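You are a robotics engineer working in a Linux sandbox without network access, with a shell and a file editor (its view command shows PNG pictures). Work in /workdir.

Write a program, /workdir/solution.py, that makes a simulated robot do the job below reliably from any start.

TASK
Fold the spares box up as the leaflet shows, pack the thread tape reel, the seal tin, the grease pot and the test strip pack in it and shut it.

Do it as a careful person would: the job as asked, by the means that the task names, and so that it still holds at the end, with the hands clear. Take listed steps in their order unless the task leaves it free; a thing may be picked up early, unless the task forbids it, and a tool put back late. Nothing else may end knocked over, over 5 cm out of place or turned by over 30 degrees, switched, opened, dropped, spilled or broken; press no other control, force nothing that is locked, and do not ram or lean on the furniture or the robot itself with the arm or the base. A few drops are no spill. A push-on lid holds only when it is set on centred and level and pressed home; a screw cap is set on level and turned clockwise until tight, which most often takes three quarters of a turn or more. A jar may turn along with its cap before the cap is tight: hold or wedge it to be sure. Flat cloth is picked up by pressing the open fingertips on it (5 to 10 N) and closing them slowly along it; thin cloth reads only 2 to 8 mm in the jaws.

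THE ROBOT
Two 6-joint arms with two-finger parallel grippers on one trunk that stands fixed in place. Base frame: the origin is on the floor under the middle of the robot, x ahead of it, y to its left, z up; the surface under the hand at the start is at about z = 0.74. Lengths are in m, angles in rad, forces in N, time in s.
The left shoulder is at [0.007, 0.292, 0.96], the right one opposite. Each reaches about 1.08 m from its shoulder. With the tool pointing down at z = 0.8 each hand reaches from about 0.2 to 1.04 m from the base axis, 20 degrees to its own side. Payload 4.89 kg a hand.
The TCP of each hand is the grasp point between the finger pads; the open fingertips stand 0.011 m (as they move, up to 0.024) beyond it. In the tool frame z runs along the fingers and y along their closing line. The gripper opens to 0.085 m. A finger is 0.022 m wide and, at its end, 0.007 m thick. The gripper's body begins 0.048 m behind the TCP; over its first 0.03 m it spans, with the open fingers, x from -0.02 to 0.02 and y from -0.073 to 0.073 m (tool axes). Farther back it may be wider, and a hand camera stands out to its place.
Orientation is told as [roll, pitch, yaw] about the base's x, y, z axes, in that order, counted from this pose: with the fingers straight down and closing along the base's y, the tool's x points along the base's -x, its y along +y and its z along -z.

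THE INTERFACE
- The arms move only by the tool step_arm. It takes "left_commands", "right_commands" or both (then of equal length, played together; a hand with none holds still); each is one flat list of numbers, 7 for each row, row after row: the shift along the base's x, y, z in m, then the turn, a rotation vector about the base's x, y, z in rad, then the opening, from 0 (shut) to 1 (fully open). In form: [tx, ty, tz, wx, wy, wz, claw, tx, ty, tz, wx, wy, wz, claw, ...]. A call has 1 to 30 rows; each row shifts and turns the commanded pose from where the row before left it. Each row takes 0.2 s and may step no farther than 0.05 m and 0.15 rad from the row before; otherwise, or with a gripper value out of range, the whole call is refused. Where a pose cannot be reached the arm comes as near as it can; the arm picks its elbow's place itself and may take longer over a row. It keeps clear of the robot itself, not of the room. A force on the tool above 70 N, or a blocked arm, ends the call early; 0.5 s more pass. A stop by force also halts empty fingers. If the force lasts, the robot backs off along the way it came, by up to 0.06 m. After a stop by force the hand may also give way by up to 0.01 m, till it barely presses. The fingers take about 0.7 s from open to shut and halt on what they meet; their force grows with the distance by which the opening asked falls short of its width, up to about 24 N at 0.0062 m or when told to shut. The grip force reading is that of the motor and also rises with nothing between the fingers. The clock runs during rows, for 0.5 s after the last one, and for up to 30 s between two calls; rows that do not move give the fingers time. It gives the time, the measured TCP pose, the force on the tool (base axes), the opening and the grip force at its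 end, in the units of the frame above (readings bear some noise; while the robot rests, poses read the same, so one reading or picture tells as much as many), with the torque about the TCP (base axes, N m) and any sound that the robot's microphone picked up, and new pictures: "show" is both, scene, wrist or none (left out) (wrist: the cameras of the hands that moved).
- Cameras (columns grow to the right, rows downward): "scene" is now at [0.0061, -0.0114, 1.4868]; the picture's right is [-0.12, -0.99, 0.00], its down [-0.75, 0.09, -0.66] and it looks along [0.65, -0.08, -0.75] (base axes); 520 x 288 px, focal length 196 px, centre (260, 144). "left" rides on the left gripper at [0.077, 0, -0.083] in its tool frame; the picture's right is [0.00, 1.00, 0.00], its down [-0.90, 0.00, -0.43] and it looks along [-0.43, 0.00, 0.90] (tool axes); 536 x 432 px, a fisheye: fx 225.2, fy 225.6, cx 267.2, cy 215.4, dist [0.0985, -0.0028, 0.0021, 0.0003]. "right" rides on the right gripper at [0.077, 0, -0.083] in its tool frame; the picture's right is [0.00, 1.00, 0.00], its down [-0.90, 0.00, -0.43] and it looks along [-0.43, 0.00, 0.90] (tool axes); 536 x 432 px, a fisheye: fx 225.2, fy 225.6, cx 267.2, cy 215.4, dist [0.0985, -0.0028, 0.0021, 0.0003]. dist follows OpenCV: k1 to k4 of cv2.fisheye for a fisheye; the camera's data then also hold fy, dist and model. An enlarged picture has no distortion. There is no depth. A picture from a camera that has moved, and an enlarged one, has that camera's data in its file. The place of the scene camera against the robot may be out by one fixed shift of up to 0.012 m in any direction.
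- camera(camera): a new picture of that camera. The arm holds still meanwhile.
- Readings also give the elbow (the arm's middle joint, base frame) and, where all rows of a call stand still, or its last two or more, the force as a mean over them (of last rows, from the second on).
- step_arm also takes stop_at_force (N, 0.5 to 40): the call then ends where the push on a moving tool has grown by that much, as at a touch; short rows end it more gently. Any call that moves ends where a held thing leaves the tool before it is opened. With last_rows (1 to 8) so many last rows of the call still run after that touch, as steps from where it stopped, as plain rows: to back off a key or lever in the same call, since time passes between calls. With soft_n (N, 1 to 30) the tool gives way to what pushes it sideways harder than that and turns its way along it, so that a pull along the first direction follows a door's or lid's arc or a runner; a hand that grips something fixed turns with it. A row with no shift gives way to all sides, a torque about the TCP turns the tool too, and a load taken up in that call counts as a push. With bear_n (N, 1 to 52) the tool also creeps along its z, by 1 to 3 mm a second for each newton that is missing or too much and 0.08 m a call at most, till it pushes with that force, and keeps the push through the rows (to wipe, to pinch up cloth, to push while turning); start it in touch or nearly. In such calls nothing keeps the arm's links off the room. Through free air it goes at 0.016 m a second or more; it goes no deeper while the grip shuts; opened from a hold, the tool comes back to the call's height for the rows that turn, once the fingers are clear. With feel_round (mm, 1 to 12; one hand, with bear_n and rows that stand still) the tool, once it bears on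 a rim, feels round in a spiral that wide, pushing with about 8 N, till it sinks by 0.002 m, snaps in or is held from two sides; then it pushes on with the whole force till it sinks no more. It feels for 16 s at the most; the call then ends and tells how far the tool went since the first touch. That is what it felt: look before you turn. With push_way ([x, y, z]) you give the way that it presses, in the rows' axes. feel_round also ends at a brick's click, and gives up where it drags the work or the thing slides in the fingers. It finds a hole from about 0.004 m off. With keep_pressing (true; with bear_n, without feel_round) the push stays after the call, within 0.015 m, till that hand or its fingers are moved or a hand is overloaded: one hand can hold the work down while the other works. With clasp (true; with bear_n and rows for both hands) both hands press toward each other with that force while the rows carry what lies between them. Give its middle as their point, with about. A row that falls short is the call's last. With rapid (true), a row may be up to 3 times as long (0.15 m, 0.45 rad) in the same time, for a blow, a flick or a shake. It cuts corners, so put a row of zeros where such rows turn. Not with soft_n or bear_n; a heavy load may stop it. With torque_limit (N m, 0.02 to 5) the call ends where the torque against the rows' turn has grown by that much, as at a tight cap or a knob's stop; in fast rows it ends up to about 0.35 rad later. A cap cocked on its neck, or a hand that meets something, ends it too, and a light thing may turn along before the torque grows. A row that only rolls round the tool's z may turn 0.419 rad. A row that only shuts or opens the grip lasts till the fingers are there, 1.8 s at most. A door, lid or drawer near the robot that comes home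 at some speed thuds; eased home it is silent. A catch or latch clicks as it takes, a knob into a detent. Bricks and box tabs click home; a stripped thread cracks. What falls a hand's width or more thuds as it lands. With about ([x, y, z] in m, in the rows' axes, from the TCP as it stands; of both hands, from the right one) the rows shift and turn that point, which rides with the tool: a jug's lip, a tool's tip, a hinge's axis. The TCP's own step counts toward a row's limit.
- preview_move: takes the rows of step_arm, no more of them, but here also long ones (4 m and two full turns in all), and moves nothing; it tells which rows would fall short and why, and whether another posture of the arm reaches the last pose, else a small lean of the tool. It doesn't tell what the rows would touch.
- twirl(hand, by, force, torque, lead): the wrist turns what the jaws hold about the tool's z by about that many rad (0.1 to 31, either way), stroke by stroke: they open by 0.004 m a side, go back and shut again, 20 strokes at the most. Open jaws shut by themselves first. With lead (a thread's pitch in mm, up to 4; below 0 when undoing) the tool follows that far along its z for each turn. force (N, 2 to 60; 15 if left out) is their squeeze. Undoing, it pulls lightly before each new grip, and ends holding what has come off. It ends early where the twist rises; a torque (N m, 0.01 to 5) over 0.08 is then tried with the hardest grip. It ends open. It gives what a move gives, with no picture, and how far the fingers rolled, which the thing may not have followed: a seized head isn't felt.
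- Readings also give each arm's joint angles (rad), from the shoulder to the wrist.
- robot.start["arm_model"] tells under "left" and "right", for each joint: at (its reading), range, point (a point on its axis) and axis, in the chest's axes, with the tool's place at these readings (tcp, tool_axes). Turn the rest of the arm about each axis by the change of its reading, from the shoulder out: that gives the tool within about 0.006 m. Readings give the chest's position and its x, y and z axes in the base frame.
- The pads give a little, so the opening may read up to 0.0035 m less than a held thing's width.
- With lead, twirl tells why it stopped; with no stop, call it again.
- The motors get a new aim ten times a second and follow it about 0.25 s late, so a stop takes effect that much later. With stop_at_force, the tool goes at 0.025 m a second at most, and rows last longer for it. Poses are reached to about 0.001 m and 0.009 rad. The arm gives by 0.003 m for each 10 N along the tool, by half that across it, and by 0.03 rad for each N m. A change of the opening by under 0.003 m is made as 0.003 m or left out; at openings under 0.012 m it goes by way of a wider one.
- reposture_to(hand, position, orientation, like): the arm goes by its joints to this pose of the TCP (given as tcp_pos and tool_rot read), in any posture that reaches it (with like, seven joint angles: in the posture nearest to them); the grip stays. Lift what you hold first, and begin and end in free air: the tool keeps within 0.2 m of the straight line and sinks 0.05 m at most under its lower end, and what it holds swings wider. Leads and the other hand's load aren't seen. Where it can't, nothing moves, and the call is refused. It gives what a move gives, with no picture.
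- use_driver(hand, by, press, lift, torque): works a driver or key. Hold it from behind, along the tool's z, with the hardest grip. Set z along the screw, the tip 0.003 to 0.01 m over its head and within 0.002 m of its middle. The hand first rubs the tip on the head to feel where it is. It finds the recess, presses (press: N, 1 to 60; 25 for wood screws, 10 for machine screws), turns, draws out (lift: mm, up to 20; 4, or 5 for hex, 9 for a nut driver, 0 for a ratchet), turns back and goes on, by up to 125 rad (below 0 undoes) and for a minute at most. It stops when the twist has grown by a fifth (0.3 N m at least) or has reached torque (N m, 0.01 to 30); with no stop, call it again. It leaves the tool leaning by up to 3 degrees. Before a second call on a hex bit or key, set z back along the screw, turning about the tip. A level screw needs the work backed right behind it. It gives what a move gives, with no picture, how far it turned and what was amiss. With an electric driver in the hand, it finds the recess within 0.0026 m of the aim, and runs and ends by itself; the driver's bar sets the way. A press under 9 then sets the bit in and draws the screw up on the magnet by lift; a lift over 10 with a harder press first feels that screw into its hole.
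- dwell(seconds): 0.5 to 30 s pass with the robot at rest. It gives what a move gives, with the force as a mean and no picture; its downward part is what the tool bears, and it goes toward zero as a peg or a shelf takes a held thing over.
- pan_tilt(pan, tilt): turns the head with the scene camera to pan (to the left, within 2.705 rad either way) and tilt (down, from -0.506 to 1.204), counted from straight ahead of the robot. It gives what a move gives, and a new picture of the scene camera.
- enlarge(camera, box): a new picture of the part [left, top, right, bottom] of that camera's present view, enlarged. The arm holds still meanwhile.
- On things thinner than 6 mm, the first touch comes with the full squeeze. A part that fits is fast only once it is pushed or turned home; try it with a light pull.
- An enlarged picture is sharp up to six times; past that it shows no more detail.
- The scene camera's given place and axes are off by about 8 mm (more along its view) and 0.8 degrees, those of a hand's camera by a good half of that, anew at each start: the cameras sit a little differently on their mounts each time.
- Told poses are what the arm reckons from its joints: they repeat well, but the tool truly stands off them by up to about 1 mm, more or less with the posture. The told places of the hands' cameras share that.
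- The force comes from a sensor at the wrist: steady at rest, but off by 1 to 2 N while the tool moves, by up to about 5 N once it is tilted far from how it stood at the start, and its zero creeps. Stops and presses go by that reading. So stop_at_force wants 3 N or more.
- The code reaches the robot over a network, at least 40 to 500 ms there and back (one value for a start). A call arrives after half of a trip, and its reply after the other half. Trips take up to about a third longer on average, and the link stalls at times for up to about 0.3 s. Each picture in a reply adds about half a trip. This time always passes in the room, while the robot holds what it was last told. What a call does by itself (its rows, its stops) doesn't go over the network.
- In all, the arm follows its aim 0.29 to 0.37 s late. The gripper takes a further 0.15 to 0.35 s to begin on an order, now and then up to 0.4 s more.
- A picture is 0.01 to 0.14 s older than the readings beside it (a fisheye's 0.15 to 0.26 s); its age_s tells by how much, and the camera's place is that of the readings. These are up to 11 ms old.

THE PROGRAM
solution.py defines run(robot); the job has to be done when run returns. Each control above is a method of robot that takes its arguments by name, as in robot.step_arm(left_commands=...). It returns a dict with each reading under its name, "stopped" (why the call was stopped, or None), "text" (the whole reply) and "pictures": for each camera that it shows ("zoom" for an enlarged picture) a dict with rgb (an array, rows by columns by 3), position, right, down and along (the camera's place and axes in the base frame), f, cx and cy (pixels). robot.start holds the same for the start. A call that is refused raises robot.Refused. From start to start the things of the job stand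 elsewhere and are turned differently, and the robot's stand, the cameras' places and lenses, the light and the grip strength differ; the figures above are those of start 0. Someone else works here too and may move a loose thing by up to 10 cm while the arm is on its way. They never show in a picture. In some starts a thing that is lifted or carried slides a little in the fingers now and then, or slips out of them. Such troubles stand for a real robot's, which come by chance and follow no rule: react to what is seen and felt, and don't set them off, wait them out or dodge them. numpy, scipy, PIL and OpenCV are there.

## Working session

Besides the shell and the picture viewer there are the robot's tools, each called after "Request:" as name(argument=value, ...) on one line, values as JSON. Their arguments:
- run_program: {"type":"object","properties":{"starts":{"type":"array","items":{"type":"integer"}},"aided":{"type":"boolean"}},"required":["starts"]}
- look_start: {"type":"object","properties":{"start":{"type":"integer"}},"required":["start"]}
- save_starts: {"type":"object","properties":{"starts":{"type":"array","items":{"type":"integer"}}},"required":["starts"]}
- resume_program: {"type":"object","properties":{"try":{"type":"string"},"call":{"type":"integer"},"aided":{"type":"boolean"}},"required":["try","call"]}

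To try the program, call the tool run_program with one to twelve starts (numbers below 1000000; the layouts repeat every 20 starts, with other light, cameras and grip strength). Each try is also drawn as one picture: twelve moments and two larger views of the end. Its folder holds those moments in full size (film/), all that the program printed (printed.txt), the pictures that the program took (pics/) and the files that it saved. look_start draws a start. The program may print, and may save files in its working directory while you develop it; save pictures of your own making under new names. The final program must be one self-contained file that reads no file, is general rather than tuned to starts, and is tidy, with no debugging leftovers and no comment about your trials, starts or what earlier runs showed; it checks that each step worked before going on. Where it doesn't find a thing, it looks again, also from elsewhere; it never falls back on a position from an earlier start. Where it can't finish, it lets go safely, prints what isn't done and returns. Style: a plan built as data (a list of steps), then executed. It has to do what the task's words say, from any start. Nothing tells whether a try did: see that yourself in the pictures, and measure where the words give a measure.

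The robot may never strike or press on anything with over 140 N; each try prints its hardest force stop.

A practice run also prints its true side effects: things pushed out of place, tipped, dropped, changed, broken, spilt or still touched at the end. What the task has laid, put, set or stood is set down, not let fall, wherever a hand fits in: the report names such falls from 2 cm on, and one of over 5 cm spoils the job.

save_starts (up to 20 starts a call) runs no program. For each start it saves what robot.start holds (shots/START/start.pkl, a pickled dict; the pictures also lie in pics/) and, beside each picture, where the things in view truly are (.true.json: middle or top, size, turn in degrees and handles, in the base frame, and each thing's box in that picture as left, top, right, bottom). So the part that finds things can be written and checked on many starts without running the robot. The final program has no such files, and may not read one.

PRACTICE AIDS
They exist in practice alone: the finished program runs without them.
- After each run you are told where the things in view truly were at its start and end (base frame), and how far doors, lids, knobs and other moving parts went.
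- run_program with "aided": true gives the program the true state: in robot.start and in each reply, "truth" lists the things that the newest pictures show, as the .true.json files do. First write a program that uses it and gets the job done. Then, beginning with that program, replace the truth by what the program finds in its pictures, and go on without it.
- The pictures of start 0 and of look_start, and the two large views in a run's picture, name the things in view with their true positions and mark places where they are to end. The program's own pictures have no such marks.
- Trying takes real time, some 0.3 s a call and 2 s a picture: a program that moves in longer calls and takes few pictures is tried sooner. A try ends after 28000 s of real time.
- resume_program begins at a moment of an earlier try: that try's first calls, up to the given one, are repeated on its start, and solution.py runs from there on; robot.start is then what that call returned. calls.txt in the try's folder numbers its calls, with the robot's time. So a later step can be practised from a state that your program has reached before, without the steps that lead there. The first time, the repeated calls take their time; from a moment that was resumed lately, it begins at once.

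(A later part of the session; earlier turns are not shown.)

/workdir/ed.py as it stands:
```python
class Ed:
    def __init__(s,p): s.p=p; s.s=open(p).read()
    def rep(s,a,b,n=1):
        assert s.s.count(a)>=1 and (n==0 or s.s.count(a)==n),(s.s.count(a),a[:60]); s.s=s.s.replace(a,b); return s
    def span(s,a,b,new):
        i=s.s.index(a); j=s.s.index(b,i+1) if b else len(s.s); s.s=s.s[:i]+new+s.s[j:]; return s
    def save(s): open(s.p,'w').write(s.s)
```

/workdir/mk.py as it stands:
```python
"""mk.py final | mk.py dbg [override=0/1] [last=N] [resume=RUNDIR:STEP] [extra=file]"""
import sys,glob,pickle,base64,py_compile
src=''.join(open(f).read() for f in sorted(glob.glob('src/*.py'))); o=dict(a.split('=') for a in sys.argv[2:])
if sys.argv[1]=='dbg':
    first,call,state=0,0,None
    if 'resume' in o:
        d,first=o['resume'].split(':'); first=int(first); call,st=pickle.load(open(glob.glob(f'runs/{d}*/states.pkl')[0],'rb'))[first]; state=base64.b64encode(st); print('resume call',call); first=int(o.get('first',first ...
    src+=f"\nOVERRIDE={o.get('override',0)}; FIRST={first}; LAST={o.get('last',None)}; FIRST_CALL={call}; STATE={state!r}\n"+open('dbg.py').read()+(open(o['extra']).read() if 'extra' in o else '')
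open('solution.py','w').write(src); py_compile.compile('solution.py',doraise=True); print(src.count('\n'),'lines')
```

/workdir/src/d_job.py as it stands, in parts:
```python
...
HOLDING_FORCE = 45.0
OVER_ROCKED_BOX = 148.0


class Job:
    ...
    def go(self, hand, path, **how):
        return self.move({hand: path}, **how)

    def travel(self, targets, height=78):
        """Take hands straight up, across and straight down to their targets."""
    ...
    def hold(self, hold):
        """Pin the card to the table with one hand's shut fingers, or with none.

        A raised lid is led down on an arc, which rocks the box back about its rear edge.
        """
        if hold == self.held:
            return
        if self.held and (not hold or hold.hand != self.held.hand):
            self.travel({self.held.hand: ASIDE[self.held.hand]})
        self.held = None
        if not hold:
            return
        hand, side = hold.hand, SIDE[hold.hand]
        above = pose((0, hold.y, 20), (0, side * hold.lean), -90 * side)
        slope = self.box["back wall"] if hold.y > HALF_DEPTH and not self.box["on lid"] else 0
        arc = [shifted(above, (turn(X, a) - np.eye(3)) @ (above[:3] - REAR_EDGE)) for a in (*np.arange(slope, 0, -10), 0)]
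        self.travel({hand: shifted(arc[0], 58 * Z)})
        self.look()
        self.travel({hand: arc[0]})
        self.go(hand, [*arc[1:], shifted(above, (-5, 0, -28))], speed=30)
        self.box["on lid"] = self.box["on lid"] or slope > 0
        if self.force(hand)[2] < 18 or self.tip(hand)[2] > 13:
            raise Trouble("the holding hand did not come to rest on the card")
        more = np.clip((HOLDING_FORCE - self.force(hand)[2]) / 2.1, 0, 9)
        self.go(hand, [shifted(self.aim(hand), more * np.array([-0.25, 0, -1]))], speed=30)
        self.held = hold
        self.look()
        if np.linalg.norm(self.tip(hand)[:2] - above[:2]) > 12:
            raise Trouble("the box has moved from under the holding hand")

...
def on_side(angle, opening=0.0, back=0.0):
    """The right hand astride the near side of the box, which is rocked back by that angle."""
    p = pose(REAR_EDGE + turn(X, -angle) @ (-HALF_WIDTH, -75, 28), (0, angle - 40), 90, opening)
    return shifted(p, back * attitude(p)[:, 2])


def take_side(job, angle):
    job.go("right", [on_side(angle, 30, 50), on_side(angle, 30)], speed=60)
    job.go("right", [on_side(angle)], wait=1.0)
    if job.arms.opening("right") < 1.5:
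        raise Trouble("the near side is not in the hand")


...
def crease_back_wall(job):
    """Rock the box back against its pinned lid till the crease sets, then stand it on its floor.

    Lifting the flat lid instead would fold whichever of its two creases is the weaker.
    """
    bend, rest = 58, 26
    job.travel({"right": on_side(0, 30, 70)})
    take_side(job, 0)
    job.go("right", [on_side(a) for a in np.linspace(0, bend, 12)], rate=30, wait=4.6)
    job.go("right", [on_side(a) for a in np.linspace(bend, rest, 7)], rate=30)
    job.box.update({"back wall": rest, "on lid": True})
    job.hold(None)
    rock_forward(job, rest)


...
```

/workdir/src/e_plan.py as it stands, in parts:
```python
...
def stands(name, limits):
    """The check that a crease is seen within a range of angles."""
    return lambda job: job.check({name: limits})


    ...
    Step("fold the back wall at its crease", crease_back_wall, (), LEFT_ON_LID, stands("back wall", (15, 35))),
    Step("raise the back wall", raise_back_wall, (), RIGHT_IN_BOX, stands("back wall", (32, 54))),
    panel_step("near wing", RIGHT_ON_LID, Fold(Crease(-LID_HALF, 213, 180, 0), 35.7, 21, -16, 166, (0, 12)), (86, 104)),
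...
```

```bash
cd /workdir && cat > /tmp/e.py <<'EOF'
from ed import Ed
e=Ed('src/d_job.py')
e.rep('''        self.box["on lid"] = self.box["on lid"] or slope > 0
''','''        if slope > 0:
            self.box.update({"on lid": True, "back wall": min(slope, ROCKED_ANGLE)})
''').rep('OVER_ROCKED_BOX = 148.0\n','ROCKED_ANGLE, OVER_ROCKED_BOX = 37.0, 148.0\n')
e.rep('''    bend, rest = 58, 26
    job.travel({"right": on_side(0, 30, 70)})
    take_side(job, 0)
    job.go("right", [on_side(a) for a in np.linspace(0, bend, 12)], rate=30, wait=4.6)''','''    angle, bend, rest = job.box["back wall"], 58, 26
    job.travel({"right": on_side(angle, 30, 70)})
    take_side(job, angle)
    job.go("right", [on_side(a) for a in np.linspace(angle, bend, 12)], rate=30, wait=4.6)''').save()
e=Ed('src/e_plan.py'); e.rep('stands("back wall", (32, 54))','stands("back wall", (30, 54))').save()
EOF
PYTHONPATH=. python3 /tmp/e.py && python3 mk.py final && python3 - <<'EOF'
import ast,re,collections
s=open('solution.py').read(); t=ast.parse(s)
defs=set()
for n in ast.walk(t):
    if isinstance(n,(ast.FunctionDef,ast.ClassDef)): defs.add(n.name)
    if isinstance(n,ast.Name) and isinstance(n.ctx,ast.Store): defs.add(n.id)
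    if isinstance(n,ast.arg): defs.add(n.arg)
    if isinstance(n,ast.Attribute) and isinstance(n.ctx,ast.Store): defs.add(n.attr)
used={n.id for n in ast.walk(t) if isinstance(n,ast.Name) and isinstance(n.ctx,ast.Load)}|{n.attr for n in ast.walk(t) if isinstance(n,ast.Attribute) and isinstance(n.ctx,ast.Load)}
print('unused',defs-used); print('long',[i for i,l in enumerate(s.split('\n'),1) if len(l)>125])
print([l for l in s.split('\n') if re.search(r'truth|open\(|pickle|debug|trial|start \d|run \d',l)])
EOF
sed -n 1,116p src/b_vision.py; md5sum solution.py; cp solution.py keep/solution_v2.py
```

```text
1269 lines
unused {'__init__', 'run', '_'}
long []
['        """How much darker it gets across the edge at pixels[trial, sample]."""']
# ------------------------------------------------------------------------------ seeing

class Camera:
    """What is learnt of a camera: its mounting error (3 shifts, 3 turns) and its colour cast."""

    def __init__(self):
        self.error, self.cast = np.zeros(6), np.ones(3)


class View:
    """A picture with its camera."""

    def __init__(self, picture, camera):
        self.data, self.camera = picture, camera
        self.told_eye = 1000 * np.asarray(picture["position"], float) - TABLE
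        self.told_axes = np.array([picture[k] for k in ("right", "down", "along")], float).T
        self.rgb = cv2.GaussianBlur((np.asarray(picture["rgb"]) / camera.cast).astype(np.float32), (0, 0), 0.6)
        red, green, blue = self.rgb.transpose(2, 0, 1)
        # The blue print on the lid counts as card.
        red = np.maximum(red, np.minimum(red + 3 * (blue - 1.1 * green), blue))
        self.white = np.log(np.minimum(red, blue) + 60)
        self.tinted = ((red < 0.84 * green) | (blue < 0.7 * red)).astype(np.float32)
        self.black = (green < 0.22 * np.percentile(green, 97)).astype(np.float32)

    def pose(self):
        error = self.camera.error
        return self.told_eye + self.told_axes @ error[:3], self.told_axes @ turn(error[3:], 1)

    def project(self, points):
        eye, axes = self.pose()
        local, d = (points - eye) @ axes, self.data
        if d.get("model") == "fisheye":
            r = np.hypot(local[..., 0], local[..., 1]) + 1e-9
            theta = np.arctan2(r, local[..., 2])
            scale = theta * np.polyval([*d["dist"][::-1], 1.0], theta ** 2) / r
        else:
            scale = 1 / np.maximum(local[..., 2], 1.0)
        return local[..., :2] * scale[..., None] * (d["f"], d.get("fy") or d["f"]) + (d["cx"], d["cy"]) - 0.5

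    @staticmethod
    def sample(image, pixels):
        """Values at a 2-D array of pixel positions; NaN outside the picture."""
        if not pixels.size:
            return np.zeros(pixels.shape[:2])
        return cv2.remap(image, pixels.astype(np.float32), None, cv2.INTER_LINEAR,
                         borderMode=cv2.BORDER_CONSTANT, borderValue=(np.nan,) * 3)

    def from_above(self, image, middle, half, step, z):
        """The picture laid out on the level plane at height z, and the world point of each cell."""
        xs, ys = (m + np.arange(-h, h + step / 2, step) for m, h in zip(middle, half))
        grid = np.stack([*np.meshgrid(xs, ys), np.full((len(ys), len(xs)), float(z))], -1)
        return self.sample(image, self.project(grid)), grid


class Outline:
    """The places where one view should see the white card end, for a box in a given state.

    White ends at the table and at the card's dark cut edges; beyond a cut edge it may begin again.
    """

    def __init__(self, view, box, names=tuple(PANELS)):
        self.view = view
        eye, frames = view.pose()[0], panel_frames(box)
        flat, normals, creases = (np.concatenate([EDGES[n][i] for n in names] * 2) for i in range(3))
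        self.owners = np.concatenate([[list(PANELS).index(n)] * len(EDGES[n][0]) for n in names] * 2)
        rot, shift = self.carriers(frames)
        near = np.arange(len(flat)) < len(flat) / 2
        sight = unit(np.einsum("nij,ni->nj", rot, eye - shift) - flat)
        on_cut, on_face = np.sum(sight * normals, 1), np.abs(sight[:, 2])
        face, sign = np.sign(sight[:, 2:]) * Z, np.where(near, 1, -1)[:, None]
        self.flat = flat + sign * face * CARD / 2
        across = sign * np.einsum("nij,nj->ni", rot, unit(on_face[:, None] * normals - on_cut[:, None] * face))
        points = self.points(frames)
        pixels = view.project(points)
        per_mm = view.project(points + across) - pixels
        cut_shows = ~creases & (on_cut > 0.4)
        keep = (near | cut_shows) & (np.linalg.norm(per_mm, axis=1) > 0.2)
        keep &= view.sample(view.black, np.array([pixels - 4 * per_mm, pixels + 4 * per_mm])).min(0) < 0.5
        points, across = points[keep], across[keep]
        hidden = card_on_rays(frames, eye, points + 4 * unit(eye - points))[0]
        card_inside, card_outside = (np.logical_or(*card_on_rays(frames, eye, points + d * across)) for d in (-3, 4.5))
        keep[keep] = ~hidden & card_inside & (cut_shows[keep] | ~card_outside)
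        self.flat, self.owners, self.pixels, self.per_mm = self.flat[keep], self.owners[keep], pixels[keep], per_mm[keep]

    def carriers(self, frames):
        return [np.array([frames[name][i] for name in PANELS])[self.owners] for i in range(2)]

    def points(self, frames):
        rot, shift = self.carriers(frames)
        return np.einsum("nij,nj->ni", rot, self.flat) + shift

    def evidence(self):
        """Points for each edge that is there, less points for those missing or lying on the bare table."""
        contrast = self.contrast(self.pixels + np.array([-0.7, 0, 0.7])[:, None, None] * self.per_mm).max(0)
        tinted = self.view.sample(self.view.tinted, (self.pixels - 3 * self.per_mm)[None])[0] > 0.5
        return np.where(tinted, -1.0, np.clip(contrast / 0.2, 0, 1) - 0.35).sum()

    def contrast(self, pixels):
        """How much darker it gets across the edge at pixels[trial, sample]."""
        step = unit(self.per_mm) * np.maximum(np.linalg.norm(self.per_mm, axis=1, keepdims=True), 1.0)
        inside, outside = (self.view.sample(self.view.white, pixels + s * step) for s in (-1, 1))
        return np.nan_to_num(inside - outside)

    def match(self, reach):
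        """Offset (mm) from each sample to the nearest clear edge, and how much that counts."""
        offsets = np.linspace(-reach, reach, 31)
        contrast = self.contrast(self.pixels + offsets[:, None, None] * self.per_mm)
        best = np.argmax(contrast * (1 - 0.15 * (offsets[:, None] / reach) ** 4), axis=0)
        strength = contrast[best, np.arange(len(best))] * (best > 0) * (best < len(offsets) - 1)
        return offsets[best], np.clip((strength - 0.04) / 0.1, 0, 1)

    def offsets(self, frames):
        """How far (mm) the samples have moved across their edges once the panels stand at `frames`."""
        moved = self.view.project(self.points(frames)) - self.pixels
        return np.sum(moved * self.per_mm, 1) / np.sum(self.per_mm ** 2, 1)

25b092523fd2115d246c98ffb6961d46  solution.py
```

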